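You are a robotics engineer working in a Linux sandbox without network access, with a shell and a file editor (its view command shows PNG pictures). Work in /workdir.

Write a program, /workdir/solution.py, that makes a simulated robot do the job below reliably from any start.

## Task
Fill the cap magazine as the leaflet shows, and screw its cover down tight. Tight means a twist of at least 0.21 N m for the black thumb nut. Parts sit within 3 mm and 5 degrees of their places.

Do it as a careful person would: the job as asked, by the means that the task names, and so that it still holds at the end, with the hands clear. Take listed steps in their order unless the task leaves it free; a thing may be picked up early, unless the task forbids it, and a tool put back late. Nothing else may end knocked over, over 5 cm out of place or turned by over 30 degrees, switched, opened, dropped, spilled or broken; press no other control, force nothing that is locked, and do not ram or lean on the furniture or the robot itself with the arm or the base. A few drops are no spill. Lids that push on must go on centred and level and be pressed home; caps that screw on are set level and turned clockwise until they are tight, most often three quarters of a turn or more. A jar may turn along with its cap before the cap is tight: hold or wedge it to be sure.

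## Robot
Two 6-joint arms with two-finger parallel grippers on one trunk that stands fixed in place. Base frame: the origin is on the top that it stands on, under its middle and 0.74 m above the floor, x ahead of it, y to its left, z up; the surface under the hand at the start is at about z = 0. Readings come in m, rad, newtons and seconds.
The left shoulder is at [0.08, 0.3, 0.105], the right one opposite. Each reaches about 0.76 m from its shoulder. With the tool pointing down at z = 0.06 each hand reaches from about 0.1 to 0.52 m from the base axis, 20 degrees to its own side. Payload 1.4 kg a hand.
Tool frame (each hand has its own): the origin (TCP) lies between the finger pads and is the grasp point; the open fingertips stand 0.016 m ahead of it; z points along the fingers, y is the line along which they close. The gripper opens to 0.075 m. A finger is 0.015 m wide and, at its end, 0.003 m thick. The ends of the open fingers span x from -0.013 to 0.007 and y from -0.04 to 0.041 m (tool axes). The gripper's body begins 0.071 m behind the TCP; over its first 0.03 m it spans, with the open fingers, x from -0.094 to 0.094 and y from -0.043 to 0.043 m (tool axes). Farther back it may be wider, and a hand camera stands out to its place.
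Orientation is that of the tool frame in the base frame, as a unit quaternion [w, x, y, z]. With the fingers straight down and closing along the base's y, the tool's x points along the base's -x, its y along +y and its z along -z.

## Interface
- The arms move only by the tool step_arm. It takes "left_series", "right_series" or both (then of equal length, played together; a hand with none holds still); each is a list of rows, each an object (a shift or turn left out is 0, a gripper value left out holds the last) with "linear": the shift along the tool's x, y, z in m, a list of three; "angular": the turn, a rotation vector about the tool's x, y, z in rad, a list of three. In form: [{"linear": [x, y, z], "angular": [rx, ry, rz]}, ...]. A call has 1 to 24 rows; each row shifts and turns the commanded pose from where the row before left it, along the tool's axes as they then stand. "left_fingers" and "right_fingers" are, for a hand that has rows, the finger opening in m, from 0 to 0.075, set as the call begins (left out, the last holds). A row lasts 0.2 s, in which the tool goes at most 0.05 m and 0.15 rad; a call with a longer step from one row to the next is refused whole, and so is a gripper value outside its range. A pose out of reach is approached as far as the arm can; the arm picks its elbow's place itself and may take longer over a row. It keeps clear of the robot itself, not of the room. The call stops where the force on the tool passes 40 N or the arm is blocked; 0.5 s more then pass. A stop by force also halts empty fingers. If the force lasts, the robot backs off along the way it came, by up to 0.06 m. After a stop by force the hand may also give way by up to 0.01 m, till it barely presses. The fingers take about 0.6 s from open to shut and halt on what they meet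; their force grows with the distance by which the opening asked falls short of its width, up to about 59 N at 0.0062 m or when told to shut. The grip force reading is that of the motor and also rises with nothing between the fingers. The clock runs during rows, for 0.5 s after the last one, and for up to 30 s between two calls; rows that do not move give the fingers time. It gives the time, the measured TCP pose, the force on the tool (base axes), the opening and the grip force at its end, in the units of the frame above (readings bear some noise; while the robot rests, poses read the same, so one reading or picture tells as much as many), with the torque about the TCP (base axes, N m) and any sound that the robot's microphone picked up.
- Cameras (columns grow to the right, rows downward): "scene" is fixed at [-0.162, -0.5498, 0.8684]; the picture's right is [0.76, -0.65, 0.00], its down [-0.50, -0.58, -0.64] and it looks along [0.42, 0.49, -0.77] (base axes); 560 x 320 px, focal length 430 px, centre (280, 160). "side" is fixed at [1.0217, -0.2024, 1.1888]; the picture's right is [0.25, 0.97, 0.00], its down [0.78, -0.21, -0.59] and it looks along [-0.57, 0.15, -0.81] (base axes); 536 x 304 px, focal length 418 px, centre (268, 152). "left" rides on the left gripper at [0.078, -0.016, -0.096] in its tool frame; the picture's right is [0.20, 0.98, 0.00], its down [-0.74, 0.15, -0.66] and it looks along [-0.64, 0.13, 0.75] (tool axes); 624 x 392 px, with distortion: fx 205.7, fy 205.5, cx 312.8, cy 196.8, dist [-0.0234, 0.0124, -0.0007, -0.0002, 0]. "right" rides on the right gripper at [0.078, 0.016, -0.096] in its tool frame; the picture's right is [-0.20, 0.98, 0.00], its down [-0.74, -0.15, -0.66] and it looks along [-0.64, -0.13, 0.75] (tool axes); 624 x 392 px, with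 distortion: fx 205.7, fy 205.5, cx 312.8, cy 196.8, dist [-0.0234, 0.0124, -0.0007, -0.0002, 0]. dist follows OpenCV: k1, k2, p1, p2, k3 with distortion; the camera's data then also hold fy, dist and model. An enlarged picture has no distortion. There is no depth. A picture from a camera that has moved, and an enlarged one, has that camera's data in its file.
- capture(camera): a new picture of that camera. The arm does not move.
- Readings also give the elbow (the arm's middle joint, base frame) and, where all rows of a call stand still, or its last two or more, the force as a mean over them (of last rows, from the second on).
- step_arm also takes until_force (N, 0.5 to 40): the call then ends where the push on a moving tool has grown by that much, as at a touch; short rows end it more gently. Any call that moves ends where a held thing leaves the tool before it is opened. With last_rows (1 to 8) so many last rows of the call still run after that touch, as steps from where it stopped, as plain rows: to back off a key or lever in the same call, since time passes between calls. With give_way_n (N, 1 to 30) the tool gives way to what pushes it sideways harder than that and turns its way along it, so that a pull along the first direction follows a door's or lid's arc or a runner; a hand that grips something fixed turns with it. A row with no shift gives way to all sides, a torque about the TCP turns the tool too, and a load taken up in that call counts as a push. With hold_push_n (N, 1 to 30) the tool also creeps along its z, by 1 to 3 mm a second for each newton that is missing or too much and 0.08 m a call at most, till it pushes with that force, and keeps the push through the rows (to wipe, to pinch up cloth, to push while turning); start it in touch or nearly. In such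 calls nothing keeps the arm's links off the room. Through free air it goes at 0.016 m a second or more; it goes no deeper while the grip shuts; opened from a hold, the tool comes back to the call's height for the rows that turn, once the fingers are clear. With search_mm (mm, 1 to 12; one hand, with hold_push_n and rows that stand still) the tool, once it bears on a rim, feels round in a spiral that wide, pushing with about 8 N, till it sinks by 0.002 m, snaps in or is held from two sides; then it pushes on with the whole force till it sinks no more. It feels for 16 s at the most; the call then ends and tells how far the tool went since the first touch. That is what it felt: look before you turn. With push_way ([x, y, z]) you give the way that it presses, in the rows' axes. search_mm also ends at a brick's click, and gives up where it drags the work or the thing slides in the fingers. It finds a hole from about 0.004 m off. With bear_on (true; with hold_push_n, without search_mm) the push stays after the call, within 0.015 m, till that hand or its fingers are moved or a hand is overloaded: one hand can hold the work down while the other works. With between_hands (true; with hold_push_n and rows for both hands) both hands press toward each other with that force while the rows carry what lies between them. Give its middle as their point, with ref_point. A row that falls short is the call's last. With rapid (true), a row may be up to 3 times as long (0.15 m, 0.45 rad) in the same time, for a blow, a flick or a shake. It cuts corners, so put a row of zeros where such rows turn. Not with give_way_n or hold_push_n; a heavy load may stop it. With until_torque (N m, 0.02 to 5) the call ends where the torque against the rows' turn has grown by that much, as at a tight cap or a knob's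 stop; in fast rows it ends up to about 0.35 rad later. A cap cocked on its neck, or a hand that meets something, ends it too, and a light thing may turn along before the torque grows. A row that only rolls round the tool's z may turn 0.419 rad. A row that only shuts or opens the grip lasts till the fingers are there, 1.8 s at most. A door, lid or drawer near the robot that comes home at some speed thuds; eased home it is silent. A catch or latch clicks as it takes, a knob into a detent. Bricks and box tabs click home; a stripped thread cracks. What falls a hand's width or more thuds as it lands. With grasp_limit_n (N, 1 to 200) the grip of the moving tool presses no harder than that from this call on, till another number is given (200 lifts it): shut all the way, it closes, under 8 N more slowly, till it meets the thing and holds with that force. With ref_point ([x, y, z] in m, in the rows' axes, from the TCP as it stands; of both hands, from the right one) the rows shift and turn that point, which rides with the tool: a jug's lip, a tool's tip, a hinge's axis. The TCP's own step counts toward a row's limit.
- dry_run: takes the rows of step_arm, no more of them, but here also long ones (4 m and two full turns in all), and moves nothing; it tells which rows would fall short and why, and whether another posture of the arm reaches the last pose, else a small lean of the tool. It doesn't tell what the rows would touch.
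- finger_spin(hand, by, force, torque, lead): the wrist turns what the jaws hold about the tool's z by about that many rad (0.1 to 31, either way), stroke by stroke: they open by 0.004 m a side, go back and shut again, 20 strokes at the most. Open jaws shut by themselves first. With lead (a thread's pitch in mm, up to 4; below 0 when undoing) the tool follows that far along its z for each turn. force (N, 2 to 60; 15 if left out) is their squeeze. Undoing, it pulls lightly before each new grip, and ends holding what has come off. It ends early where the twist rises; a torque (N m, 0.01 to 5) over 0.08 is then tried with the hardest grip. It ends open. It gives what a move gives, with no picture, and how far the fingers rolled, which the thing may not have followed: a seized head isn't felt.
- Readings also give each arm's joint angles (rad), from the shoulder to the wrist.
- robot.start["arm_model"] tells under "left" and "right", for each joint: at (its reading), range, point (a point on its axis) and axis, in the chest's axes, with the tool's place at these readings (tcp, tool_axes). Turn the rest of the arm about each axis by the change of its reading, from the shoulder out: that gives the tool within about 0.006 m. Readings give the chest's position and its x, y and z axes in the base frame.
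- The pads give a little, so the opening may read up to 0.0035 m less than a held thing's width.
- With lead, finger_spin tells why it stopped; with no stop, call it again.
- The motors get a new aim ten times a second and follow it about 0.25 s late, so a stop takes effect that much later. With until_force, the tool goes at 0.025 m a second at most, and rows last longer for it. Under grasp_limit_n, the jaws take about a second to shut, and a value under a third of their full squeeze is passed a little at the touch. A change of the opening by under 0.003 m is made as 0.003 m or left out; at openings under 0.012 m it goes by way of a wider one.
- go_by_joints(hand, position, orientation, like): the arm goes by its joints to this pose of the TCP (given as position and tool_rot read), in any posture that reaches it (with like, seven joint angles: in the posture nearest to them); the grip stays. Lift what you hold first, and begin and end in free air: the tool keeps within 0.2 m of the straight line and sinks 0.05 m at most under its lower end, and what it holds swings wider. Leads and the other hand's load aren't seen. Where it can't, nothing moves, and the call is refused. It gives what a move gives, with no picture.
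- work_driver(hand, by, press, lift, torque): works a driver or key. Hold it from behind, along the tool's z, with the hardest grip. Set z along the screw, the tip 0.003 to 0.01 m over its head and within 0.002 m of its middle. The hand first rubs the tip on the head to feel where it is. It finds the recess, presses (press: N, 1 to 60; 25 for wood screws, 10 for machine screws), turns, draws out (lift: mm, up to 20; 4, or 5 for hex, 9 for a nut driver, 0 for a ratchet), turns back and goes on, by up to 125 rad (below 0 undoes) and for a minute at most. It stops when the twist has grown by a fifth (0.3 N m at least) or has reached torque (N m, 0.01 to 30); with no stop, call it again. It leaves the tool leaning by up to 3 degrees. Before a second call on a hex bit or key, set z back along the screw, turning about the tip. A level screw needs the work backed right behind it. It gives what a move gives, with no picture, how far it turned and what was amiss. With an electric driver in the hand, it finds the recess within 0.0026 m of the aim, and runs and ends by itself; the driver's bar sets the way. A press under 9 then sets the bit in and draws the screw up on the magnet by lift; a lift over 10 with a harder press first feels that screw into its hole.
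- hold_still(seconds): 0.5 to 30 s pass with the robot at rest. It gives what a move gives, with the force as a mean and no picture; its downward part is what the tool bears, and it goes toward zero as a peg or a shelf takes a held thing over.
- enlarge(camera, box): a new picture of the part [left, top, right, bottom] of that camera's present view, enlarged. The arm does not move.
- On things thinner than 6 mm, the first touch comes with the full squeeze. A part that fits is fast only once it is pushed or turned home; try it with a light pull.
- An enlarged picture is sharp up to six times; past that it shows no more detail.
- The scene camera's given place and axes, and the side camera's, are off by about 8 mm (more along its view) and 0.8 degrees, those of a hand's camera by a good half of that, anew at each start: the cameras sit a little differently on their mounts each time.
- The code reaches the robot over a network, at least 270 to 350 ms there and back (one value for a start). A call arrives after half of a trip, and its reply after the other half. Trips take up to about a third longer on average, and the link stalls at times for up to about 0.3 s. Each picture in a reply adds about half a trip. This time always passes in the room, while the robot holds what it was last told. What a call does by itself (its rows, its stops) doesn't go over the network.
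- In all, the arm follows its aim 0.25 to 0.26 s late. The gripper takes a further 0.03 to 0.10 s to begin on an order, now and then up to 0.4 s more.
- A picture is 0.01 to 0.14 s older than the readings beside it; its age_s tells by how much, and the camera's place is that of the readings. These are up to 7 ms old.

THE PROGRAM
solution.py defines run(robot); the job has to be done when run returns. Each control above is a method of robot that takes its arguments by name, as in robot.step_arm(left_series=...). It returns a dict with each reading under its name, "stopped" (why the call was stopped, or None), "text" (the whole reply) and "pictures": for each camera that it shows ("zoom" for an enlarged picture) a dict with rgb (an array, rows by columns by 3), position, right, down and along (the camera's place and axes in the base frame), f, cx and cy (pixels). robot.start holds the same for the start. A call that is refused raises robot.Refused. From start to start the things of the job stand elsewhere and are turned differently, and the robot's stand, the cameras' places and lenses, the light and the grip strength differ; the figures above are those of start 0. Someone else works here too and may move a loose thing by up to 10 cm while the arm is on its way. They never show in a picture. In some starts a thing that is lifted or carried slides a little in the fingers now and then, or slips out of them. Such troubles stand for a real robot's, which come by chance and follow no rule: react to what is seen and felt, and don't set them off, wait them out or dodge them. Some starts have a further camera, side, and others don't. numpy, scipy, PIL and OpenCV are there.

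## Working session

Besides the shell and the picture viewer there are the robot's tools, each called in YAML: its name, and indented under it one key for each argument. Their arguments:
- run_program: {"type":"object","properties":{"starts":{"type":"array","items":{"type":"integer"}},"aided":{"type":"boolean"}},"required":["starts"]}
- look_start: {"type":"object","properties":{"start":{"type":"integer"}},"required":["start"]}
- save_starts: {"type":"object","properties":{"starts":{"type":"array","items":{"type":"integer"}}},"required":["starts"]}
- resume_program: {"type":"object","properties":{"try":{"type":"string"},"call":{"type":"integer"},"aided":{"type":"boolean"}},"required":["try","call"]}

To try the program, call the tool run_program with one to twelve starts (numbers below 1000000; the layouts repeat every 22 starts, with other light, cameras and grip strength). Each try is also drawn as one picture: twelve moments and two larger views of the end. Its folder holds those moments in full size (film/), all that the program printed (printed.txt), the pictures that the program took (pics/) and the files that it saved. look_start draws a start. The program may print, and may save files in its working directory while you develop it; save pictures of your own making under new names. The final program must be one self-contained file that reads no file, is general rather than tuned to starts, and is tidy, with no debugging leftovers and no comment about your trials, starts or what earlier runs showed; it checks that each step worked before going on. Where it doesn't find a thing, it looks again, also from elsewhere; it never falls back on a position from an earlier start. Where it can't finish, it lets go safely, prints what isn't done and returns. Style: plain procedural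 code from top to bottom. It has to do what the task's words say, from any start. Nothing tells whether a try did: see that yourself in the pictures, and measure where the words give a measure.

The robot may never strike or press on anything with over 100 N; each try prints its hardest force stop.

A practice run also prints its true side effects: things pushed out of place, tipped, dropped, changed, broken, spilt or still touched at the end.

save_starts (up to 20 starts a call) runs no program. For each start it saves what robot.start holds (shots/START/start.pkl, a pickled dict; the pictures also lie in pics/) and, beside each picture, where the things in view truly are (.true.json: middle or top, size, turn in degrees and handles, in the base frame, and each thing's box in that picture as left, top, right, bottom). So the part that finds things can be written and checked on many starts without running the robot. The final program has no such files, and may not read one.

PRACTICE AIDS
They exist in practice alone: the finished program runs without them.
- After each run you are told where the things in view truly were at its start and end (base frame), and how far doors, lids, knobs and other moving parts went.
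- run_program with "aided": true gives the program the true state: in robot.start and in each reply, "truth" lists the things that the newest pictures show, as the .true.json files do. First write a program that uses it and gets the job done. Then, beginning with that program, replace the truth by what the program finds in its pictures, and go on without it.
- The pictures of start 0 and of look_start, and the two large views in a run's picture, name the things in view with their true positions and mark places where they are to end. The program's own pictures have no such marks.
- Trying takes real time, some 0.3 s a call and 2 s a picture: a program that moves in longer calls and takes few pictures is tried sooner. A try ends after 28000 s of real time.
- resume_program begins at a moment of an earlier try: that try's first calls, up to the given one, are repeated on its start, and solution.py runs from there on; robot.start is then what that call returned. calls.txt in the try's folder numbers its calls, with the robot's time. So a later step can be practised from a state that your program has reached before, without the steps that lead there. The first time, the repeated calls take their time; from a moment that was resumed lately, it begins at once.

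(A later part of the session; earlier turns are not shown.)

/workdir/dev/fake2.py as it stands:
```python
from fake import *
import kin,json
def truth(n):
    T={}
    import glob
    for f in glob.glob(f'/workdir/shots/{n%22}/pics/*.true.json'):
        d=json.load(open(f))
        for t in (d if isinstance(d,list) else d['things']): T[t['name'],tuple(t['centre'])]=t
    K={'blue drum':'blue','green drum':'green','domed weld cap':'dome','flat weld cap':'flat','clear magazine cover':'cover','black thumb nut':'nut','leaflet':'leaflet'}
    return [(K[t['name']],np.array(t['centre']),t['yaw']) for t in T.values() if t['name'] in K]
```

```bash
cd /workdir && ls && wc -l src/*.py dev/*.py && cat /tmp/t.py && cat dev/wrap.py && cat dev/full.py
```

```text
dev
pics
runs
shots
solution.py
src
start0
     9 src/00_head.py
   127 src/10_kin.py
   100 src/20_models.py
   119 src/30_fit.py
   101 src/40_calibrate.py
   147 src/50_space.py
    72 src/60_move.py
   138 src/70_look.py
   231 src/75_survey.py
   104 src/77_fallen.py
   318 src/80_handle.py
    85 src/85_nuts.py
   150 src/90_run.py
    49 dev/bot.py
     3 dev/build.py
     5 dev/ed.py
    41 dev/errm.py
    16 dev/fake.py
    10 dev/fake2.py
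     5 dev/full.py
    68 dev/kin.py
  1725 dev/main.py
     8 dev/mont.py
     8 dev/res.py
    88 dev/sfm.py
     6 dev/show.py
    10 dev/stats.py
    29 dev/vis.py
   129 dev/wrap.py
  3901 total
import sys;sys.path.insert(0,'/workdir/dev')
from wrap import *
import glob
for s in map(int,sys.argv[1:]):
  job=restore(None,f'/workdir/runs/028_start{s}/ck_2.pkl');job.things=[t for t in job.things if not(t.loose and t.kind in SMALL)]
  for f in sorted(glob.glob(f'/workdir/runs/028_start{s}/rec/*.pkl')):
    r=pickle.load(open(f,'rb'))
    if r['what']=='over': ov=load_rec(f);continue
    r=load_rec(f);t=r['truth'];c=np.array(t['centre'])+r['off'];kind=r['kind'];pic=r['pic']
    if not in_view(pic,c[None])[0]: continue
    eye=ov['pic']['pose'][:3,3];B=sorted(suspects(job,ov['pic'],[kind],True),key=lambda x:norm(x[1][:2,3]-ov['at'][:2]))
    d=[norm(np.cross(c-eye,unit(b[:3,3]-eye))) for _,b in B];name=f"{s}/{r['n']} {kind[0]}{t['centre'][2]*1e3:.0f}"
    if not d or min(d)>(.016 if kind in SMALL else .035): print(name,'NOBLOB',end=' | ');continue
    k=int(np.argmin(d));blob=B[k][1];main.close_up=lambda *a:pic
    pose=inspect_fallen(job,None,kind,about_middle(kind,blob[:3,:3],dropped_to(blob,eye,HEIGHT[kind]/2)[:3,3]),of_kind(job,kind))
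    if pose is None: print(name,'NONE',end=' | ');continue
    e=middle_of(kind,pose)-c
    if lean(pose)>.001 or abs(e[2])>.002 or k>3: print(name,f"#{k} L{np.degrees(lean(pose)):.0f} dz{e[2]*1e3:.0f}",end=' | ')
"""dev helpers: call counting, logging, checkpoints"""
import sys,os,pickle,time,re
sys.path.insert(0,'/workdir/dev')
os.environ.setdefault('OMP_NUM_THREADS','1')
import main
from main import *
import vis
from fake2 import truth
cv2.setNumThreads(1)
np.set_printoptions(precision=3,suppress=True,linewidth=200)
START=int(re.findall(r'start(\d+)',os.getcwd())[-1]) if 'start' in os.getcwd() else 0
_out=[None]
def log(*a):
    if _out[0] is None: _out[0]=open('out.txt','w')
    print(f'[{Proxy.n} {Proxy.t:.0f}]',*a,file=_out[0],flush=True)
class Proxy:
    n=0;t=0;last=None
    def __init__(s,r): s.r=r;s.start=r.start;s.Refused=r.Refused
    def __getattr__(s,name):
        f=getattr(s.r,name)
        def g(**k):
            Proxy.n+=1
            r=f(**k);Proxy.t=r.get('t',Proxy.t)
            if r.get('stopped'): log('STOP',name,r['stopped'])
            for key in r:
                if 'out of reach' in key: log('REACH',key,r[key])
                if 'sound' in key.lower() or 'heard' in key.lower(): log('SOUND',key,r[key])
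            return r
        return g
def checkpoint(job,name):
    keep=job.robot,job.overviews,job.reply
    job.robot=None;job.overviews=[{k:v for k,v in p.items() if k!='edges'} for p in job.overviews] if name=='survey' else []
    job.reply={k:v for k,v in job.reply.items() if k!='pictures'}
    pickle.dump((job,Proxy.n),open(f'ck_{name}.pkl','wb'));job.robot,job.overviews,job.reply=keep
    log('CHECKPOINT',name,Proxy.n)
def restore(robot,path):
    job,n=pickle.load(open(path,'rb'));job.robot=Proxy(robot);Proxy.n=n
    for t in job.things+[s.thing for s in job.sightings if s.thing is not None]:
        for k in('holder','seat'): t.__dict__.setdefault(k,None)
    for k,v in dict(variety=0.,slack_nuts=0).items(): job.__dict__.setdefault(k,v)
    return job
def mm(v): return np.round(np.asarray(v)*1e3,1)
def report(job):
    T=truth(START);offs=[]
    for t in job.things:
        c=[x for x in T if x[0]==t.kind and t.kind!='leaflet']
        if c: x=min(c,key=lambda x:norm(x[1][:2]-t.pose[:2,3]));offs.append((t,t.pose[:2,3]-x[1][:2]))
    m=np.median([o for _,o in offs],0)
    return f'common {mm(m)} '+'; '.join(f"{t.kind} {mm(norm(o-m)):.0f}/{sum(s.thing is t for s in job.sightings)}" for t,o in offs)+' | '+str({k:len(of_kind(job,k))-n for k,n in NEEDED.items() if len(of_kind(job,k))!=n})
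def overlay(pic,kind,pose,col=(255,0,255)):
    im=pic['rgb'].copy()
    for u,v in showing(pic,MODELS[kind],pose)[1]: cv2.circle(im,(int(round(u)),int(round(v))),0,col,-1)
    return im
IMS=[];REC=[]
def rec(pic,**k):
    os.makedirs('rec',exist_ok=True);p={a:b for a,b in pic.items() if a!='edges'}
    p['rgb']=cv2.imencode('.png',p['rgb'])[1];p['free']=cv2.imencode('.png',p['free'].astype(np.uint8))[1]
    pickle.dump(dict(k,n=Proxy.n,pic=p),open(f'rec/{Proxy.n:05d}.pkl','wb'))
def load_rec(f):
    r=pickle.load(open(f,'rb'));p=r['pic'];p['rgb']=cv2.imdecode(p['rgb'],-1);p['free']=cv2.imdecode(p['free'],-1).astype(np.float32);return r
def tag(im,text,size=(400,250)):
    h,w=im.shape[:2];k=min(size[0]/w,size[1]/h);im=cv2.resize(im,None,fx=k,fy=k,interpolation=cv2.INTER_AREA)
    cv2.putText(im,text,(2,12),0,.45,(255,255,0),1);return im
def over(pic,model,pose,text):
    im=pic['rgb'].copy();im[pic['free']<.5]=(im[pic['free']<.5]*.8+(0,0,40)).astype(np.uint8)
    for u,v in showing(pic,model,pose)[1]: cv2.circle(im,(int(round(u)),int(round(v))),1,(255,0,255),-1)
    os.makedirs('ov',exist_ok=True);cv2.imwrite(f'ov/{Proxy.n:05d}.jpg',tag(im,f'{Proxy.n} {text}')[...,::-1])
QUIET=[False]
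def trace(fits=True,moves=True):
    def wrapf(name,after):
        f=getattr(main,name)
        def g(*a,**k):
            r=f(*a,**k);after(r,*a,**k);return r
        setattr(main,name,g);globals()[name]=g
    last={}
    wrapf('close_up',lambda r,*a,**k:last.update(pic=r))
    wrapf('model_of',lambda r,job,kind,pose:last.update(kind=kind))
    def m(r,pic,model,pose,reach,turns):
        if not QUIET[0]: log(f'  match {last.get("kind")} share {r[2]:.2f} d',mm(gap(pose,r[0])))
        if fits: over(pic,model,r[0],f'{r[2]:.2f}');rec(pic,what='match',model=model if len(model)<0 else len(model),guess=pose,pose=r[0],share=r[2],kind=last.get('kind'),reach=reach,turns=turns)
    wrapf('match',m)
    wrapf('best_fit',lambda r,*a,**k:last.update(share=max(r[2],0),prior=a[4] if len(a)>4 else None))
    def l(r,job,arm):
        P=arm.load.pose;log(f"  load {arm.load.kind} ok={r} share {last['share']:.2f} p",mm(P[:3,3]),'up',P[:3,2],'open',mm(arm.opening))
        if fits: over(last['pic'],MODELS[arm.load.kind],P,f"load {last['share']:.2f}");rec(last['pic'],what='load',kind=arm.load.kind,pose=P,guess=last['prior'],share=last['share'])
    wrapf('sight_load',l)
    if moves:
        wrapf('shift_to',lambda r,job,arm,M,*a,**k:log('    shift',r,mm(gap(tool_pose(arm),M)),'F',job.reply[arm.hand+'_force']))
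    def ph(job,arm,goal,**kw):
        f=main.shift_to;tr=[]
        def g(*a,**k):
            r=f(*a,**k);tr.append(str(mm(gap(goal,load_pose(arm))[:3]))+f" {job.reply[arm.hand+'_force'][2]:.0f}N");return r
        main.shift_to=g
        try: return _ph(job,arm,goal,**kw)
        finally: main.shift_to=f;log('   steps',re.sub(r' +',' ',' '.join(tr)))
    _ph=main.push_home;main.push_home=ph
    wrapf('press',lambda r,job,arm,*a,**k:log('  press',a,k,'F',job.reply[arm.hand+'_force']))
    if moves: wrapf('best_plan',lambda p,job,t,*a:log('plan',t.kind,t.pose[:2,3],None if p is None else (p.arm.hand,round(float(p.score),2),round(np.degrees(np.pi-lean(p.grip))))))
    wrapf('settle',lambda r,job,arm,M,*a:r or log('  settle FAILED',mm(gap(tool_pose(arm),M))))
    wrapf('seen_in_seat',lambda r,job,arm,p:r or log('  seen_in_seat False',p.kind))
    wrapf('travel',lambda r,job,arm,*a,**k:r or log('  travel FAILED',arm.hand,a))
    wrapf('pick',lambda r,job,p:log('pick',p.thing.kind,r,'open',mm(p.arm.opening),p.arm.hand,round(float(p.score),2),round(np.degrees(np.pi-lean(p.grip))),p.thing.pose[:2,3]))
    wrapf('push_home',lambda r,job,arm,goal,**k:log('push_home',r,mm(gap(goal,load_pose(arm))),'F',job.reply[arm.hand+'_force']))
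    wrapf('line_up',lambda r,job,arm,*a:log('line_up',None if r is None else mm(gap(r,load_pose(arm)))))
    wrapf('check_seated',lambda r,job,arm,kind,*a:log('SEATED',kind,r))
    wrapf('catch_thread',lambda r,job,arm,goal:log('catch_thread',r,mm(gap(goal,load_pose(arm))[:3]),'F',job.reply[arm.hand+'_force']))
    wrapf('follow',lambda r,job,arm,T,**k:(k and not r or len(T)==6) and log('    follow',r,len(T),'z',mm(tool_pose(arm)[:3,3]-T[-1][:3,3]),'F',job.reply[arm.hand+'_force'],'T',job.reply[arm.hand+'_wrist_torque'],'q6',round(arm.q[5],3),'grip',job.reply[arm.hand+'_gripper_force']))
    wrapf('wind_up',lambda r,job,arm,*a:log('wind_up',round(r,3),'idle',a[-1]))
    wrapf('grasp',lambda r,job,p:p.thing.loose or log('TRUE_UP',r,p.thing.kind,askew(job,p.thing)))
    wrapf('screw_down',lambda r,*a:log('screw_down',r))
    wrapf('set_down',lambda r,job,arm,spot:log('SET DOWN',spot[:2,3],arm.load is None))
    wrapf('find_again',lambda r,job,kind,p:log('FIND AGAIN',kind,p,'lacking',lacking(job,kind),[t.pose[:2,3] for t in of_kind(job,kind,True)]))
    wrapf('relay_plan',lambda r,job,t,g:log('RELAY',t.kind,t.pose[:2,3],r and (r.goal[:2,3],r.score)))
    def sv(job):
        QUIET[0]=True;_survey(job);QUIET[0]=False;log('SURVEY',report(job),'mag',[(t.pose[:2,3],round(heading(t.pose),3)) for t in of_kind(job,'magazine')],'edges',job.edges);checkpoint(job,'survey')
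    _survey=main.survey;main.survey=sv
    def fp(r,job,kind):
        n=sum(not t.loose for t in job.things if t.kind not in('magazine','leaflet'));log('FIT',kind,r,n);checkpoint(job,str(n) if r else 'fail')
        if r and kind in('dome','flat'): log('  spin',[round(np.degrees(wrap(t.spin-heading(of_kind(job,'magazine')[0].pose)-np.pi,2*np.pi/5)),1) for t in job.things if t.kind in SPINDLE_Y])
    wrapf('fit_part',fp)
def guarded(f,*a):
    import traceback
    try: f(*a)
    except Exception: log('CRASH',traceback.format_exc());print('CRASH')
def rest(robot,path,n):
    job=restore(robot,'/workdir/runs/'+path)
    order=['blue','green']+['dome']*5+['flat']*5+['cover']+['nut']*2
    for k in order[sum(not t.loose for t in job.things if t.kind not in('magazine','leaflet')):][:n]:
        if not main.fit_part(job,k): break
import sys;sys.path.insert(0,'/workdir/dev')
import wrap;wrap.trace(moves=False)
from wrap import *
def run(robot):
  guarded(main.run,Proxy(robot))
```

```bash
cd /workdir && cat src/00_head.py src/10_kin.py src/20_models.py
```

```text
"""Fill the cap magazine: two drums, five domed caps, five flat caps, the cover and two thumb nuts."""
from itertools import accumulate, product
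from types import SimpleNamespace

import cv2
import numpy as np
from numpy.linalg import inv, norm
from scipy.sparse.csgraph import dijkstra
from scipy.spatial.transform import Rotation
# ---------------------------------------------------------------- frames and arm kinematics

SIDE = {'left': 1, 'right': -1}
LOW = np.array([-2.5, -1.53, 0.40, -1.535, -1.53, -2.05])
HIGH = np.array([2.5, 2.05, 3.05, 1.535, 1.53, 2.05])
DOWN = np.diag([-1.0, 1.0, -1.0])
UP = np.array([0.0, 0.0, 1.0])
OPEN = 0.075


def unit(v):
    return v / (np.linalg.norm(v, axis=-1, keepdims=True) + 1e-12)


def turn(vector):
    return Rotation.from_rotvec(vector).as_matrix()


def about(axis, angle):
    """Rotation matrices about a coordinate axis, for an angle or an array of angles."""
    angle = np.asarray(angle, float)
    i, j = (axis + 1) % 3, (axis + 2) % 3
    R = np.zeros(angle.shape + (3, 3))
    R[..., axis, axis] = 1
    R[..., i, i] = R[..., j, j] = np.cos(angle)
    R[..., j, i] = np.sin(angle)
    R[..., i, j] = -R[..., j, i]
    return R


def frame(R=np.eye(3), p=(0, 0, 0)):
    R, p = np.asarray(R, float), np.asarray(p, float)
    M = np.zeros(np.broadcast_shapes(R.shape[:-2], p.shape[:-1]) + (4, 4))
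    M[..., :3, :3], M[..., :3, 3], M[..., 3, 3] = R, p, 1
    return M


def upright(x, y, z, yaw=0.0):
    return frame(about(2, yaw), (x, y, z))


def shifted(M, by):
    return frame(p=by) @ M


def nudged(M, step):
    """M shifted by step[:3] and turned by step[3:] about its own origin, both in base axes."""
    return frame(turn(step[3:]) @ M[:3, :3], M[:3, 3] + step[:3])


def gap(A, B):
    """The step that takes frame A to frame B."""
    R = B[..., :3, :3] @ np.swapaxes(A[..., :3, :3], -1, -2)
    return np.concatenate([B[..., :3, 3] - A[..., :3, 3], Rotation.from_matrix(R).as_rotvec()], -1)


def carry(M, points):
    return np.asarray(points, float) @ np.swapaxes(M[..., :3, :3], -1, -2) + M[..., None, :3, 3]


def heading(M):
    return np.arctan2(M[1, 0], M[0, 0])


def lean(M):
    return np.arccos(np.clip(M[2, 2], -1, 1))


def wrap(angle, period=2 * np.pi):
    return (angle + period / 2) % period - period / 2


def shoulder(hand):
    return np.array([0.06, 0.3 * SIDE[hand], 0.105])


def links(hand, q):
    """Frames of the six links and, last, of the tool."""
    chain = [frame(about(2, q[..., 0]), shoulder(hand)),
             frame(about(1, q[..., 1]), (0.02, 0, 0)),
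             frame(about(1, q[..., 2] - np.pi / 2), (0, 0, 0.264)),
             frame(about(1, q[..., 3] - np.pi / 2), (0.245, 0, 0.06)),
             frame(about(0, q[..., 4]), (0, 0, -0.074)),
             frame(about(2, q[..., 5])),
             frame(DOWN, (-0.044, 0, -0.1663))]
    return list(accumulate(chain, np.matmul))


def tool_at(hand, q):
    return links(hand, q)[-1]


def joints_for(hand, M):
    """Joint angles that put the tool at M; NaN where it is out of reach."""
    R = M[..., :3, :3]
    wrist = M[..., :3, 3] - R @ [0.044, 0, 0.1663] - shoulder(hand)
    swing = np.arctan2(wrist[..., 1], wrist[..., 0])
    A = about(2, -swing) @ R @ DOWN
    pitch = np.arctan2(A[..., 0, 2], A[..., 2, 2])
    x = np.hypot(wrist[..., 0], wrist[..., 1]) - 0.02 + 0.074 * np.sin(pitch)
    z = wrist[..., 2] + 0.074 * np.cos(pitch)
    upper, fore = 0.264, np.hypot(0.245, 0.06)
    cosine = (x * x + z * z - upper ** 2 - fore ** 2) / (2 * upper * fore)
    bend = np.arccos(np.where(np.abs(cosine) <= 1, cosine, np.nan))
    lift = np.arctan2(x, z) - np.arctan2(fore * np.sin(bend), upper + fore * np.cos(bend))
    elbow = bend + np.arctan2(0.06, 0.245)
    return np.stack([swing, lift, elbow, pitch - lift - elbow + np.pi,
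                     np.arcsin(np.clip(-A[..., 1, 2], -1, 1)), np.arctan2(A[..., 1, 0], A[..., 1, 1])], -1)


def weight_torques(hand, q):
    """Rough torques that the arm's own weight puts on its joints."""
    F = links(hand, q)
    masses = [(1, (0, 0, 0.13), 1.5), (2, (0.12, 0, 0.05), 1.0), (3, (0, 0, -0.05), 0.5), (5, (0, 0, -0.055), 1.1)]
    torques = np.zeros(np.shape(q))
    for link, centre, mass in masses:
        at = carry(F[link], [centre])[..., 0, :]
        for j, axis in enumerate([2, 1, 1, 1, 0, 2][:link + 1]):
            arm, along = at - F[j][..., :3, 3], F[j][..., :3, axis]
            torques[..., j] += 9.81 * mass * (arm[..., 0] * along[..., 1] - arm[..., 1] * along[..., 0])
    return torques


def camera_mount(hand, error=np.zeros(6)):
    s = SIDE[hand]
    axes = [[0.2022 * s, 0.9793, 0], [-0.7385, 0.1525 * s, -0.6568], [-0.6432, 0.1328 * s, 0.7541]]
    return nudged(frame(Rotation.from_matrix(np.transpose(axes)).as_matrix(), (0.0783, -0.0162 * s, -0.0965)), error)
# ---------------------------------------------------------------- edge models of the things
# A model is an array of edge points: place, tangent, the normals of the two faces that meet there, and
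# whether the edge shows as a crease (1) or only where it forms the outline (0).

def ring(radius, z, centre=(0, 0), n=48, faces=((0, 1), (0, 1)), crease=1):
    angle = np.arange(n) * 2 * np.pi / n
    out = np.c_[np.cos(angle), np.sin(angle), np.zeros(n)]
    normals = [out * sideways + UP * upward for sideways, upward in faces]
    return np.c_[out * radius + (*centre, z), np.cross(UP, out), normals[0], normals[1], np.full(n, crease)]


def revolved(profile, creases, n=64, pitch=0.0011):
    """A convex body of revolution from (radius, height) pairs that run from the foot upward."""
    profile = np.array(profile, float)
    steps = np.diff(profile, axis=0)
    normals = [(0, -1)] + [tuple(unit(np.array([dz, -dr]))) for dr, dz in steps] + [(0, 1)]
    parts = [ring(r, z, n=n, faces=normals[k:k + 2], crease=int(k in creases)) for k, (r, z) in enumerate(profile)]
    for (r, z), (dr, dz), normal in zip(profile, steps, normals[1:]):
        count = int(np.hypot(dr, dz) / pitch)
        for share in (np.arange(count) + 0.5) / max(count, 1):
            side = ring(r + share * dr, z + share * dz, n=n, faces=(normal, normal), crease=0)
            side[:, 3:6] = unit(unit(side[:, :3] * (1, 1, 0)) * dr + UP * dz)
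            side[:, 6:9] = side[:, 6:9] @ about(2, np.pi / n)
            side[:, 9:12] = side[:, 9:12] @ about(2, -np.pi / n)
            parts.append(side)
    return np.vstack(parts)


def segment(a, b, pitch, faces=(UP, UP), crease=1):
    a, b = np.array(a, float), np.array(b, float)
    n = max(2, int(np.linalg.norm(b - a) / pitch))
    places = a + np.outer((np.arange(n) + 0.5) / n, b - a)
    return np.c_[places, np.tile(np.r_[unit(b - a), faces[0], faces[1], crease], (n, 1))]


def block(centre, half, pitch, rounding=0.0):
    """The outline edges of a box whose edges are rounded."""
    parts = []
    for along in range(3):
        i, j = (along + 1) % 3, (along + 2) % 3
        for a, b in product((1, -1), repeat=2):
            first, second, run = np.eye(3)[i] * a, np.eye(3)[j] * b, np.eye(3)[along] * (half[along] - rounding)
            core = centre + first * (half[i] - rounding) + second * (half[j] - rounding)
            facets = [first * np.cos(t) + second * np.sin(t) for t in np.linspace(0, np.pi / 2, 5)]
            for one, two in zip(facets, facets[1:]):
                middle = core + rounding * unit(one + two)
                parts.append(segment(middle - run, middle + run, pitch, (one, two), 0))
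    return np.vstack(parts)


def rectangle(half_x, half_y, z, pitch, trim):
    return np.vstack([segment((s * half_x, trim - half_y, z), (s * half_x, half_y - trim, z), pitch) for s in (1, -1)]
                     + [segment((trim - half_x, s * half_y, z), (half_x - trim, s * half_y, z), pitch) for s in (1, -1)])


def moved(model, x=0.0, y=0.0, z=0.0):
    return model + np.r_[x, y, z, np.zeros(10)]


def finger_model(opening):
    tip, kink, root = np.array([(6.1, 2.85, 15.3), (6.4, 7.6, -12.3), (6.6, 19.0, -40.0)]) * 1e-3
    front, heel, back = np.array([(5.85, 0.1, 15.2), (-6.0, 0.0, 14.0), (-33.9, 0.95, -18.0)]) * 1e-3
    outer, inner = [(1, 0, -1)] * 2, [(0, -1, 0)] * 2
    finger = moved(np.vstack([segment(tip, kink, 0.002, outer), segment(kink, root, 0.002, outer),
                              segment(tip, front, 0.0007, outer), segment(front, heel, 0.0015, inner),
                              segment(heel, back, 0.003, inner)]), y=opening / 2)
    return np.vstack([finger, finger * np.r_[(1, -1, 1) * 4, 1]])


DECK = 0.0305
SPINDLE_Y = {'blue': 0.062, 'green': -0.062}
HUB_TOP, STUD_TOP, DRUM_TOP, POCKET_DEPTH, PLATE = 0.030, 0.0413, 0.0137, 0.009, 0.004
POCKETS = 0.034 * about(2, np.arange(5) * 2 * np.pi / 5)[:, :, 0]
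LEAFLET_SLOPE = 0.5

SPINDLE = revolved([(0.007, 0), (0.007, 0.029), (0.006, HUB_TOP)], (0, 1, 2), 24, 0.003)
STUD = revolved([(0.0039, HUB_TOP), (0.0039, 0.0404), (0.003, STUD_TOP)], (2,), 16, 0.002)
DRUM = np.vstack([revolved([(0.048, 0), (0.048, DRUM_TOP)], (0, 1), 80, 0.003),
                  revolved([(0.012, DRUM_TOP), (0.012, HUB_TOP)], (1,), 32, 0.003), ring(0.0073, HUB_TOP, n=16)]
                 + [ring(0.0093, DRUM_TOP, pocket[:2], 24) for pocket in POCKETS])
BARE_SEAT = np.vstack([ring(0.05, 0, n=90), SPINDLE, STUD])
FILLED_SEAT = np.vstack([ring(0.05, 0, n=90, faces=((0, -1), (1, 0))), ring(0.048, DRUM_TOP, n=90), ring(0.007, HUB_TOP, n=16), STUD])
ARC = np.linspace(0, 1.48, 10)
UNDERSIDE = ((0, -1), (0, -1))
HOLLOW = ring(0.00615, 0, n=40, faces=UNDERSIDE)
MODELS = {
    'blue': DRUM,
    'green': DRUM,
    'dome': np.vstack([revolved([(0.00802, 0.0006), *zip(0.00802 * np.cos(ARC), 0.0145 + 0.0084 * np.sin(ARC))], (0,)), HOLLOW]),
    'flat': np.vstack([revolved([(0.008, 0.0006), (0.008, 0.01936), (0.00579, 0.0225)], (0, 1, 2), 48), HOLLOW]),
    'nut': np.vstack([revolved([(0.01463, 0.0061), (0.01453, 0.015)], (0, 1)), ring(0.00438, 0.015, n=24),
                      ring(0.0073, 0, n=32, faces=UNDERSIDE), ring(0.0044, 0, n=24, faces=UNDERSIDE)]),
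    'cover': np.vstack([rectangle(0.052, 0.115, PLATE, 0.004, 0.008),
                        block(np.array([0, 0, 0.014]), np.array([0.029, 0.0075, 0.012]), 0.002, 0.0015)]
                       + [ring(0.0044, PLATE, (0, y), 20) for y in SPINDLE_Y.values()]),
}
RADIUS = {'magazine': 0.115, 'blue': 0.048, 'green': 0.048, 'dome': 0.008, 'flat': 0.008, 'nut': 0.015, 'cover': 0.12}
HEIGHT = {'magazine': 0.04, 'blue': 0.03, 'green': 0.03, 'dome': 0.023, 'flat': 0.023, 'nut': 0.015, 'cover': 0.026}
LEAST_SHARE = {'magazine': 0.68, 'blue': 0.55, 'green': 0.55, 'dome': 0.55, 'flat': 0.58, 'nut': 0.52, 'cover': 0.55}
OBLONG, CAPS, SMALL = ('magazine', 'cover'), ('dome', 'flat'), ('dome', 'flat', 'nut')
```

```bash
cd /workdir && cat src/30_fit.py src/40_calibrate.py src/50_space.py
```

```text
# ---------------------------------------------------------------- pictures and model fitting

def project(pic, points):
    """Pixels and depths of base-frame points in a picture."""
    C = pic['pose']
    Y = (np.asarray(points, float) - C[:3, 3]) @ C[:3, :3]
    depth = Y[..., 2]
    x, y = (np.clip(Y[..., k] / np.maximum(depth, 1e-4), -4, 4) for k in (0, 1))
    if 'dist' in pic:
        k1, k2, p1, p2, _ = pic['dist']
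        r = x * x + y * y
        gain = 1 + k1 * r + k2 * r * r
        x, y = x * gain + 2 * p1 * x * y + p2 * (r + 2 * x * x), y * gain + p1 * (r + 2 * y * y) + 2 * p2 * x * y
    return np.stack([pic['f'] * x + pic['cx'] - 0.5, pic.get('fy', pic['f']) * y + pic['cy'] - 0.5], -1), depth


def sample(image, pixels):
    pixels = np.asarray(pixels, np.float32)
    flat = pixels.reshape(len(pixels), -1, 2)
    values = cv2.remap(image, flat[..., 0], flat[..., 1], cv2.INTER_LINEAR)
    return values.reshape(pixels.shape[:-1] + image.shape[2:])


def in_view(pic, points):
    """Which points lie in the picture and are not hidden by the hand."""
    pixels, depth = project(pic, points)
    return (sample(pic['free'], pixels) > 0.99) & (depth > 0.02)


def showing(pic, model, pose):
    """Places, pixels and picture normals of the model's edges that show at this pose."""
    eye = carry(inv(pose), [pic['pose'][:3, 3]])[0]
    first, second = (np.sum(model[:, k:k + 3] * (eye - model[:, :3]), 1) > 0 for k in (6, 9))
    edges = model[(first != second) | (first & (model[:, 12] > 0))]
    if len(edges):
        edges = edges[in_view(pic, carry(pose, edges[:, :3]))]
    pixels = project(pic, carry(pose, edges[:, :3]))[0]
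    along = unit(project(pic, carry(pose, edges[:, :3] + 1e-4 * edges[:, 3:6]))[0] - pixels)
    return edges[:, :3], pixels, along[:, ::-1] * (1, -1)


def edge_image(pic):
    """Brightness and two colour differences; colour counts more, as grain and shadows have little of it."""
    if 'edges' not in pic:
        mix = np.array([[0.33, 0.33, 0.33], [1.0, -1.0, 0.0], [0.0, 1.0, -1.0]], np.float32)
        pic['edges'] = cv2.GaussianBlur(pic['rgb'].astype(np.float32) @ mix.T, (0, 0), 0.8)
    return pic['edges']


def nearest_edges(pic, pixels, normals, reach):
    """For each pixel the offset along its normal to the best edge within reach, and that edge's strength."""
    step = 0.5
    offsets = np.arange(-reach - 1.5, reach + 1.51, step)
    line = pixels[:, None] + offsets[:, None] * normals[:, None]
    tangents = normals[:, None, ::-1] * (1, -1)
    profile = sum(sample(edge_image(pic), line + k * tangents) for k in (-1.5, 0, 1.5)) / 3
    slope = np.linalg.norm(profile[:, 4:] - profile[:, :-4], axis=2) / (profile[..., 0].mean(1, keepdims=True) + 40)
    middle, offsets = slope[:, 1:-1], offsets[3:-3]
    peaks = middle * ((middle >= slope[:, :-2]) & (middle > slope[:, 2:]))
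    best = np.argmax(np.minimum(peaks, 0.2 + 0.1 * peaks) * np.exp(-0.7 * (offsets / reach) ** 2), 1)
    rows = np.arange(len(best))
    before, top, after = (slope[rows, best + k] for k in range(3))
    fine = np.clip(0.5 * (before - after) / np.minimum(before - 2 * top + after, -1e-6), -0.5, 0.5)
    return offsets[best] + step * fine, peaks[rows, best]


def slide(pic, model, poses, reach):
    """The best of the poses after sliding each across the view, by up to reach metres, onto strong edges."""
    scale = pic['f'] / max(project(pic, poses[0][:3, 3])[1], 0.03)
    coarse = max(1.0, reach * scale / 22)
    n = int(reach * scale / coarse) + 1
    small = cv2.resize(edge_image(pic), None, fx=1 / coarse, fy=1 / coarse, interpolation=cv2.INTER_AREA)
    level = cv2.blur(small[..., 0], (5, 5)) + 40
    across, down = (cv2.Sobel(small, -1, k, 1 - k) for k in (1, 0))
    xx, xy, yy = ((a * b) @ np.ones(3, np.float32) / (4 * level) ** 2 for a, b in ((across, across), (across, down), (down, down)))
    steep = [np.sqrt(np.clip(c * c * xx + 2 * c * s * xy + s * s * yy, 0, 0.05)) for c, s in ring(1, 0, n=16)[:8, :2].tolist()]
    maps = [np.pad(steep[k] - 0.6 * steep[k - 4], n + 1) for k in range(8)]
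    best, found = -1.0, poses[0]
    for pose in poses:
        _, pixels, normals = showing(pic, model, pose)
        score = np.zeros((2 * n + 1, 2 * n + 1), np.float32)
        bins = np.round(np.arctan2(normals[:, 1], normals[:, 0]) * 8 / np.pi).astype(int) % 8
        cells = np.clip(np.round((pixels + 0.5) / coarse + 0.5).astype(int), 0, small.shape[1::-1])
        for (u, v), k in zip(cells.tolist(), bins.tolist()):
            score += maps[k][v:v + 2 * n + 1, u:u + 2 * n + 1]
        score /= len(bins) + 10
        if score.max() > best:
            v, u = np.unravel_index(score.argmax(), score.shape)
            best, found = score.max(), shifted(pose, pic['pose'][:3, :2] @ (u - n, v - n) * coarse / scale)
    return found


def fit(pic, model, pose, spread, centre=None):
    """Fit a model's pose to a picture's edges. spread gives how far, per axis, the pose may be off centre.

    Returns the pose, the information matrix of the edges alone and the share of edge points that match.
    """
    centre = pose if centre is None else centre
    prior = np.diag(1 / np.square(spread))
    information, share = np.zeros((6, 6)), 0.0
    for reach in (8, 6, 4, 3, 2, 2):
        places, pixels, normals = showing(pic, model, pose)
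        if len(places) < 20:
            return pose, information, 0.0
        offsets, strength = nearest_edges(pic, pixels, normals, reach)
        targets = pixels + offsets[:, None] * normals
        trust = np.clip((strength - 0.025) / 0.08, 0, 1) * min(1.0, 60 / len(places))
        for width in (max(0.7, reach * 0.7), max(0.6, reach * 0.35), max(0.5, reach * 0.2)):
            points = carry(pose, places)
            now = project(pic, points)[0]
            miss = np.sum((targets - now) * normals, 1)
            slope = np.stack([np.sum((project(pic, points + 1e-5 * axis)[0] - now) * normals, 1) / 1e-5
                              for axis in np.eye(3)], 1)
            J = np.c_[slope, np.cross(points - pose[:3, 3], slope)]
            weight = trust / (1 + (miss / width) ** 2) ** 2 / width ** 2
            information = J.T @ (J * weight[:, None])
            pose = nudged(pose, np.linalg.solve(information + prior, J.T @ (weight * miss) + prior @ gap(pose, centre)))
        share = np.mean((np.abs(miss) < 1.2) & (strength > 0.04))
    return pose, information, share
# ---------------------------------------------------------------- calibration
# An arm's error holds six joint offsets, the shift and turn of its camera, the sag of four joints per N m, and the
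# shift and tilt of its base. It is estimated together with the places of the things from all sightings so far.

ERROR_MEAN = np.r_[np.zeros(12), 0.001, 0.002, 0.005, 0.01, np.zeros(5)]
ERROR_SPREAD = np.r_[[0.04] * 6, [0.004] * 3, [0.005] * 3, 0.002, 0.002, 0.004, 0.006, [0.007] * 3, 0.005, 0.005]
STANDING = np.array([1.0, 1.0, 2e-4, 1e-4, 1e-4, 10.0])


def base_error(hand, error):
    return frame(turn([*error[19:21], 0]), shoulder(hand) + error[16:19]) @ frame(p=-shoulder(hand))


def joint_error(hand, q, error):
    return error[:6] + weight_torques(hand, q) * np.r_[0, error[12:16], 0]


def true_links(hand, q, error):
    base = base_error(hand, error)
    return [base @ link for link in links(hand, q + joint_error(hand, q, error))]


def true_camera(hand, q, error):
    return true_links(hand, q, error)[-1] @ camera_mount(hand, error[6:12])


def tool_pose(arm):
    return true_links(arm.hand, arm.q, arm.error)[-1]


def readings_for(arm, M):
    """The joint readings at which the tool truly lies at M."""
    q = joints_for(arm.hand, inv(base_error(arm.hand, arm.error)) @ M)
    return q - joint_error(arm.hand, q - arm.error[:6], arm.error)


def new_thing(kind, pose):
    """A thing that stands upright at a pose; spin is the way that a round thing was last seen to be turned."""
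    place = upright(*pose[:3, 3], heading(pose) if kind in (*OBLONG, 'leaflet') else 0)
    return SimpleNamespace(kind=kind, pose=place, centre=place, spin=heading(pose), loose=kind not in ('magazine', 'leaflet'),
                           fallen=False, holder=None, seat=None)


def play_of(pic, pose):
    """Covariance of a sighting that the play in the arm's joints accounts for."""
    lever = np.eye(6)
    lever[:3, 3:] = np.cross(np.eye(3), pose[:3, 3] - pic['pose'][:3, 3]).T
    swing = 0.0017 * np.r_[np.cross(UP, pose[:3, 3] - shoulder(pic['hand'])), UP]
    return lever @ np.diag(np.square([0.0004] * 3 + [0.002] * 3)) @ lever.T + np.outer(swing, swing)


def scatter_of(information):
    return inv(information + np.diag([100.0] * 3 + [0.01] * 3))


def add_sighting(job, pic, thing, pose, information):
    """Keep where a thing lay relative to the camera; a thing of None stands for the hand's own fingers."""
    play = np.diag(np.square([0.0002] * 3 + [0.002] * 3)) if thing is None else play_of(pic, pose)
    if thing is not None and thing.kind not in OBLONG:
        pose, play = pose @ upright(0, 0, 0, -heading(pose)), play + np.diag([0, 0, 0, 0, 0, 1])
    weight = np.linalg.cholesky(inv(scatter_of(information) + play)).T
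    job.sightings.append(SimpleNamespace(hand=pic['hand'], q=pic['q'], thing=thing, weight=weight,
                                         seen=inv(pic['pose']) @ pose))


def misses(hand, sightings, error):
    on_hand = np.array([s.thing is None for s in sightings])[:, None, None]
    cameras = np.where(on_hand, camera_mount(hand, error[6:12]), true_camera(hand, np.array([s.q for s in sightings]), error))
    places = np.array([np.eye(4) if s.thing is None else s.thing.pose for s in sightings])
    return gap(places, cameras @ np.array([s.seen for s in sightings]))


def adjust(job, tolerances=(1000, 100, 15)):
    """Robust least squares over both arms' errors and the places of all things that were sighted."""
    things = list({id(s.thing): s.thing for s in job.sightings if s.thing is not None}.values())
    n = len(ERROR_MEAN)
    column = {id(thing): 2 * n + 6 * k for k, thing in enumerate(things)}
    prior = 1 / np.square(np.concatenate([ERROR_SPREAD] * 2 + [STANDING] * len(things)))
    for tolerance in tolerances:
        H = np.diag(prior)
        b = prior * np.concatenate([ERROR_MEAN - arm.error for arm in job.arms] + [gap(t.pose, t.centre) for t in things])
        for k, arm in enumerate(job.arms):
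            own = [s for s in job.sightings if s.hand == arm.hand]
            if not own:
                continue
            miss = misses(arm.hand, own, arm.error)
            slopes = np.stack([(misses(arm.hand, own, arm.error + 1e-6 * d) - miss) / 1e-6 for d in np.eye(n)], 2)
            for s, off, slope in zip(own, miss, slopes):
                index = np.arange(k * n, k * n + n)
                if s.thing is not None:
                    index, slope = np.r_[index, column[id(s.thing)] + np.arange(6)], np.c_[slope, -np.eye(6)]
                A, r = s.weight @ slope, s.weight @ off
                trust = 1 / (1 + r @ r / tolerance)
                H[np.ix_(index, index)] += trust * A.T @ A
                b[index] -= trust * A.T @ r
        step = np.linalg.solve(H, b)
        for k, arm in enumerate(job.arms):
            arm.error = arm.error + step[k * n:k * n + n]
        for thing in things:
            thing.pose = nudged(thing.pose, step[column[id(thing)]:][:6])
            thing.centre = upright(*thing.pose[:2, 3], thing.centre[2, 3], heading(thing.pose))
# ---------------------------------------------------------------- clearance and routes
# Bodies are balls (x, y, z, radius); the room is made of upright cylinders and boxes.

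# The mast's foot, and the left arm's base with its plate.
BODY = [(0, 0, 0, 0, 0.042, 0.04), (0.06, 0.3, 0, 0, 0.042, 0.16), (0.056, 0.3, 0.022, 0.086, 0, 0.05)]


def beads(a, b, radius, n):
    return np.c_[np.linspace(a, b, n), np.full(n, radius)]


def hand_balls(hand, opening):
    finger = np.vstack([beads((0.005, 0.0015, 0.014), (-0.005, 0.0015, 0.014), 0.0017, 4),
                        beads((0.0035, 0.0025, 0.009), (0.003, 0.004, -0.012), 0.0035, 5),
                        beads((-0.007, 0.0015, 0.01), (-0.031, 0.002, -0.018), 0.003, 6),
                        beads((-0.001, 0.005, -0.02), (-0.003, 0.019, -0.055), 0.009, 4),
                        beads((-0.03, 0.003, -0.028), (-0.06, 0.006, -0.06), 0.009, 4)]) + (0, opening / 2, 0, 0)
    rail = [beads((-0.079, y, -0.083), (-0.005, y, -0.083), 0.018, 4) for y in (-0.03, 0, 0.03)]
    return np.vstack([finger, finger * (1, -1, 1, 1), *rail, beads((-0.044, 0, -0.11), (-0.044, 0, -0.19), 0.04, 3),
                      beads((0.078, -0.016 * SIDE[hand], -0.1), (0.01, 0, -0.125), 0.024, 4)])


def thing_balls(kind):
    if kind == 'cover':
        return np.vstack([beads((x, -0.111, 0.004), (x, 0.111, 0.004), 0.004, 16) for x in (-0.048, -0.024, 0, 0.024, 0.048)])
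    if kind in SPINDLE_Y:
        return np.vstack([np.c_[ring(r, 0.007, n=n)[:, :3], np.full(n, 0.007)] for r, n in ((0.042, 20), (0.02, 8))])
    return np.c_[ring(RADIUS[kind] - 0.003, 0.003, n=8)[:, :3], np.full(8, 0.003)]


def arm_balls(hand, error, Q, opening, load=None):
    """Centres and radii of the balls of an arm, its hand and its load, for each row of joint readings."""
    F = true_links(hand, Q, error)
    parts = [(F[1], beads((0, 0, 0.19), (0, 0, 0.264), 0.045, 2)), (F[2], beads((0.05, 0, 0.06), (0.245, 0, 0.06), 0.04, 4)),
             (F[6], hand_balls(hand, opening))]
    if load is not None:
        parts.append((F[6] @ load.pose, thing_balls(load.kind)))
    return np.concatenate([carry(M, balls[:, :3]) for M, balls in parts], -2), np.concatenate([b[:, 3] for _, b in parts])


def solids(kind):
    """Upright solids of a thing: (x, y, half length, half width, corner radius, top) in its own frame."""
    if kind == 'magazine':
        return [(0, 0, 0.06, 0.125, 0, 0)] + [(0, y, 0, 0, 0.007, STUD_TOP) for y in SPINDLE_Y.values()]
    if kind == 'cover':
        return [(0, 0, 0.052, 0.115, 0, PLATE), (0, 0, 0.029, 0.008, 0, 0.026)]
    if kind in SPINDLE_Y:
        return [(0, 0, 0, 0, 0.048, DRUM_TOP), (0, 0, 0, 0, 0.012, HUB_TOP)]
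    return [(0, 0, 0, 0, RADIUS[kind], HEIGHT[kind])]


def hull(kind, pose, margin=0.001):
    """Points whose convex hull holds a thing."""
    around = ring(1, 0, n=16)[:, :2]
    outlines = [(np.sign(around.round(6)) * (a, b) + around * (corner + margin) + (x, y), top) for x, y, a, b, corner, top in solids(kind)]
    return carry(pose, np.vstack([np.c_[outline, np.full(16, z)] for outline, top in outlines for z in (-margin, top + margin)]))


def distance_to(points, x, y, half_x, half_y, corner, top):
    side = np.hypot(np.maximum(np.abs(points[..., 0] - x) - half_x, 0), np.maximum(np.abs(points[..., 1] - y) - half_y, 0)) - corner
    return np.hypot(np.maximum(side, 0), np.maximum(np.maximum(points[..., 2] - top, -0.04 - points[..., 2]), 0))


def without(items, *left_out):
    return [item for item in items if not any(item is other for other in left_out)]


def body_distance(points):
    x, y, z = np.moveaxis(points, -1, 0)
    mirrored = np.stack([x, np.abs(y), z], -1)
    return np.min([np.hypot(x + 0.25 * z, y) - 0.035, *(distance_to(mirrored, *solid) for solid in BODY)], 0)


def guard_gap(hand, Q, opening):
    """Roughly the room that the robot's own guard leaves the hand; it goes by the readings, and is strict with the fingers."""
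    points, radii = arm_balls(hand, np.zeros_like(ERROR_MEAN), Q, opening)
    return np.min(body_distance(points) - radii - np.where(radii < 0.02, 0.022, 0.004), 1)


def room_distance(job, points, ignore=(), clutter=True):
    """Distance of points to the robot's body, the table's sides, low clutter and the known things."""
    _, y, z = np.moveaxis(points, -1, 0)
    near = [body_distance(points), y - min(job.edges[0] - 0.02, -0.39), max(job.edges[1] + 0.02, 0.39) - y]
    if clutter and job.clutter is not None:
        near.append(np.hypot(sample(job.clutter, map_pixels(points)), np.maximum(z - 0.011, 0)))
    for thing in without(job.things, *ignore):
        local = carry(inv(thing.pose), points)
        if thing.kind == 'leaflet':
            ahead = (LEAFLET_SLOPE * local[..., 2] - local[..., 0]) / np.hypot(1, LEAFLET_SLOPE) - 0.003
            near.append(norm(np.maximum([ahead, np.abs(local[..., 1]) - 0.222, local[..., 2] - 0.27], 0), axis=0))
        else:
            near += [distance_to(local, *solid) for solid in solids(thing.kind)]
    return np.min(near, 0)


def clearance(job, arm, Q, opening=None, load=None, ignore=()):
    """The least gap between the arm and anything else, for each row of joint readings; negative if out of reach."""
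    Q, opening = np.atleast_2d(Q), arm.opening if opening is None else opening
    result = np.full(len(Q), -1.0)
    valid = np.all((Q > LOW) & (Q < HIGH), 1)
    if valid.any():
        points, radii = arm_balls(arm.hand, arm.error, Q[valid], opening, load)
        room = np.min(np.minimum(room_distance(job, points, ignore), points[..., 2] + np.where(radii < 0.008, 0.005, 0)) - radii, 1)
        result[valid] = np.minimum(room, guard_gap(arm.hand, Q[valid], opening) + 0.007)
        for other in without(job.arms, arm, *ignore):
            theirs, their_radii = arm_balls(other.hand, other.error, other.q, other.opening)
            big, their_big = radii > 0.008, their_radii > 0.008
            apart = norm(points[:, big, None] - theirs[their_big], axis=-1) - radii[big, None] - their_radii[their_big]
            result[valid] = np.minimum(result[valid], apart.min((1, 2)) - 0.04)
    return result


def stretch(a, b):
    """Roughly how far the farthest part of the arm goes between two postures."""
    return norm((b - a) * (0.45, 0.45, 0.4, 0.3, 0.2, 0.12), axis=-1)


def route(job, arm, goal, margin):
    """Postures that lead to the goal through free air, or None."""
    if not np.all((goal > LOW) & (goal < HIGH)):
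        return None
    ends = np.array([arm.q, goal])
    spare = np.minimum(clearance(job, arm, ends, load=arm.load) - 0.002, margin)
    raised = readings_for(arm, shifted(true_links(arm.hand, ends, arm.error)[-1][:, None], np.outer([0.015, 0.03, 0.06, 0.1], UP)))
    between = ends[0] + job.random.uniform(-0.1, 1.1, (200, 1)) * (ends[1] - ends[0])
    between += job.random.normal((0, -0.25, -0.1, 0, 0, 0), (0.15, 0.25, 0.3, 0.3, 0.1, 0.4), (200, 6))
    stops = np.vstack([raised.reshape(-1, 6), between])
    nodes = np.vstack([ends, stops[clearance(job, arm, stops, load=arm.load) > margin][:70]])
    cost = stretch(nodes[:, None], nodes[None]) + 0.02
    checked = set()
    for _ in range(300):
        before = dijkstra(cost, indices=1, return_predecessors=True)[1]
        if before[0] < 0:
            return None
        path = [0]
        while path[-1] != 1:
            path.append(before[path[-1]])
        for a, b in set(zip(path, path[1:])) - checked:
            Q = np.linspace(nodes[a], nodes[b], int(cost[a, b] / 0.007))
            need = np.minimum(margin, np.min(spare[:, None] + 0.3 * stretch(ends[:, None], Q), 0))
            if np.any(clearance(job, arm, Q, load=arm.load) < need):
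                cost[a, b] = cost[b, a] = 0
                break
            checked.add((a, b))
        else:
            return nodes[path]
    return None
```

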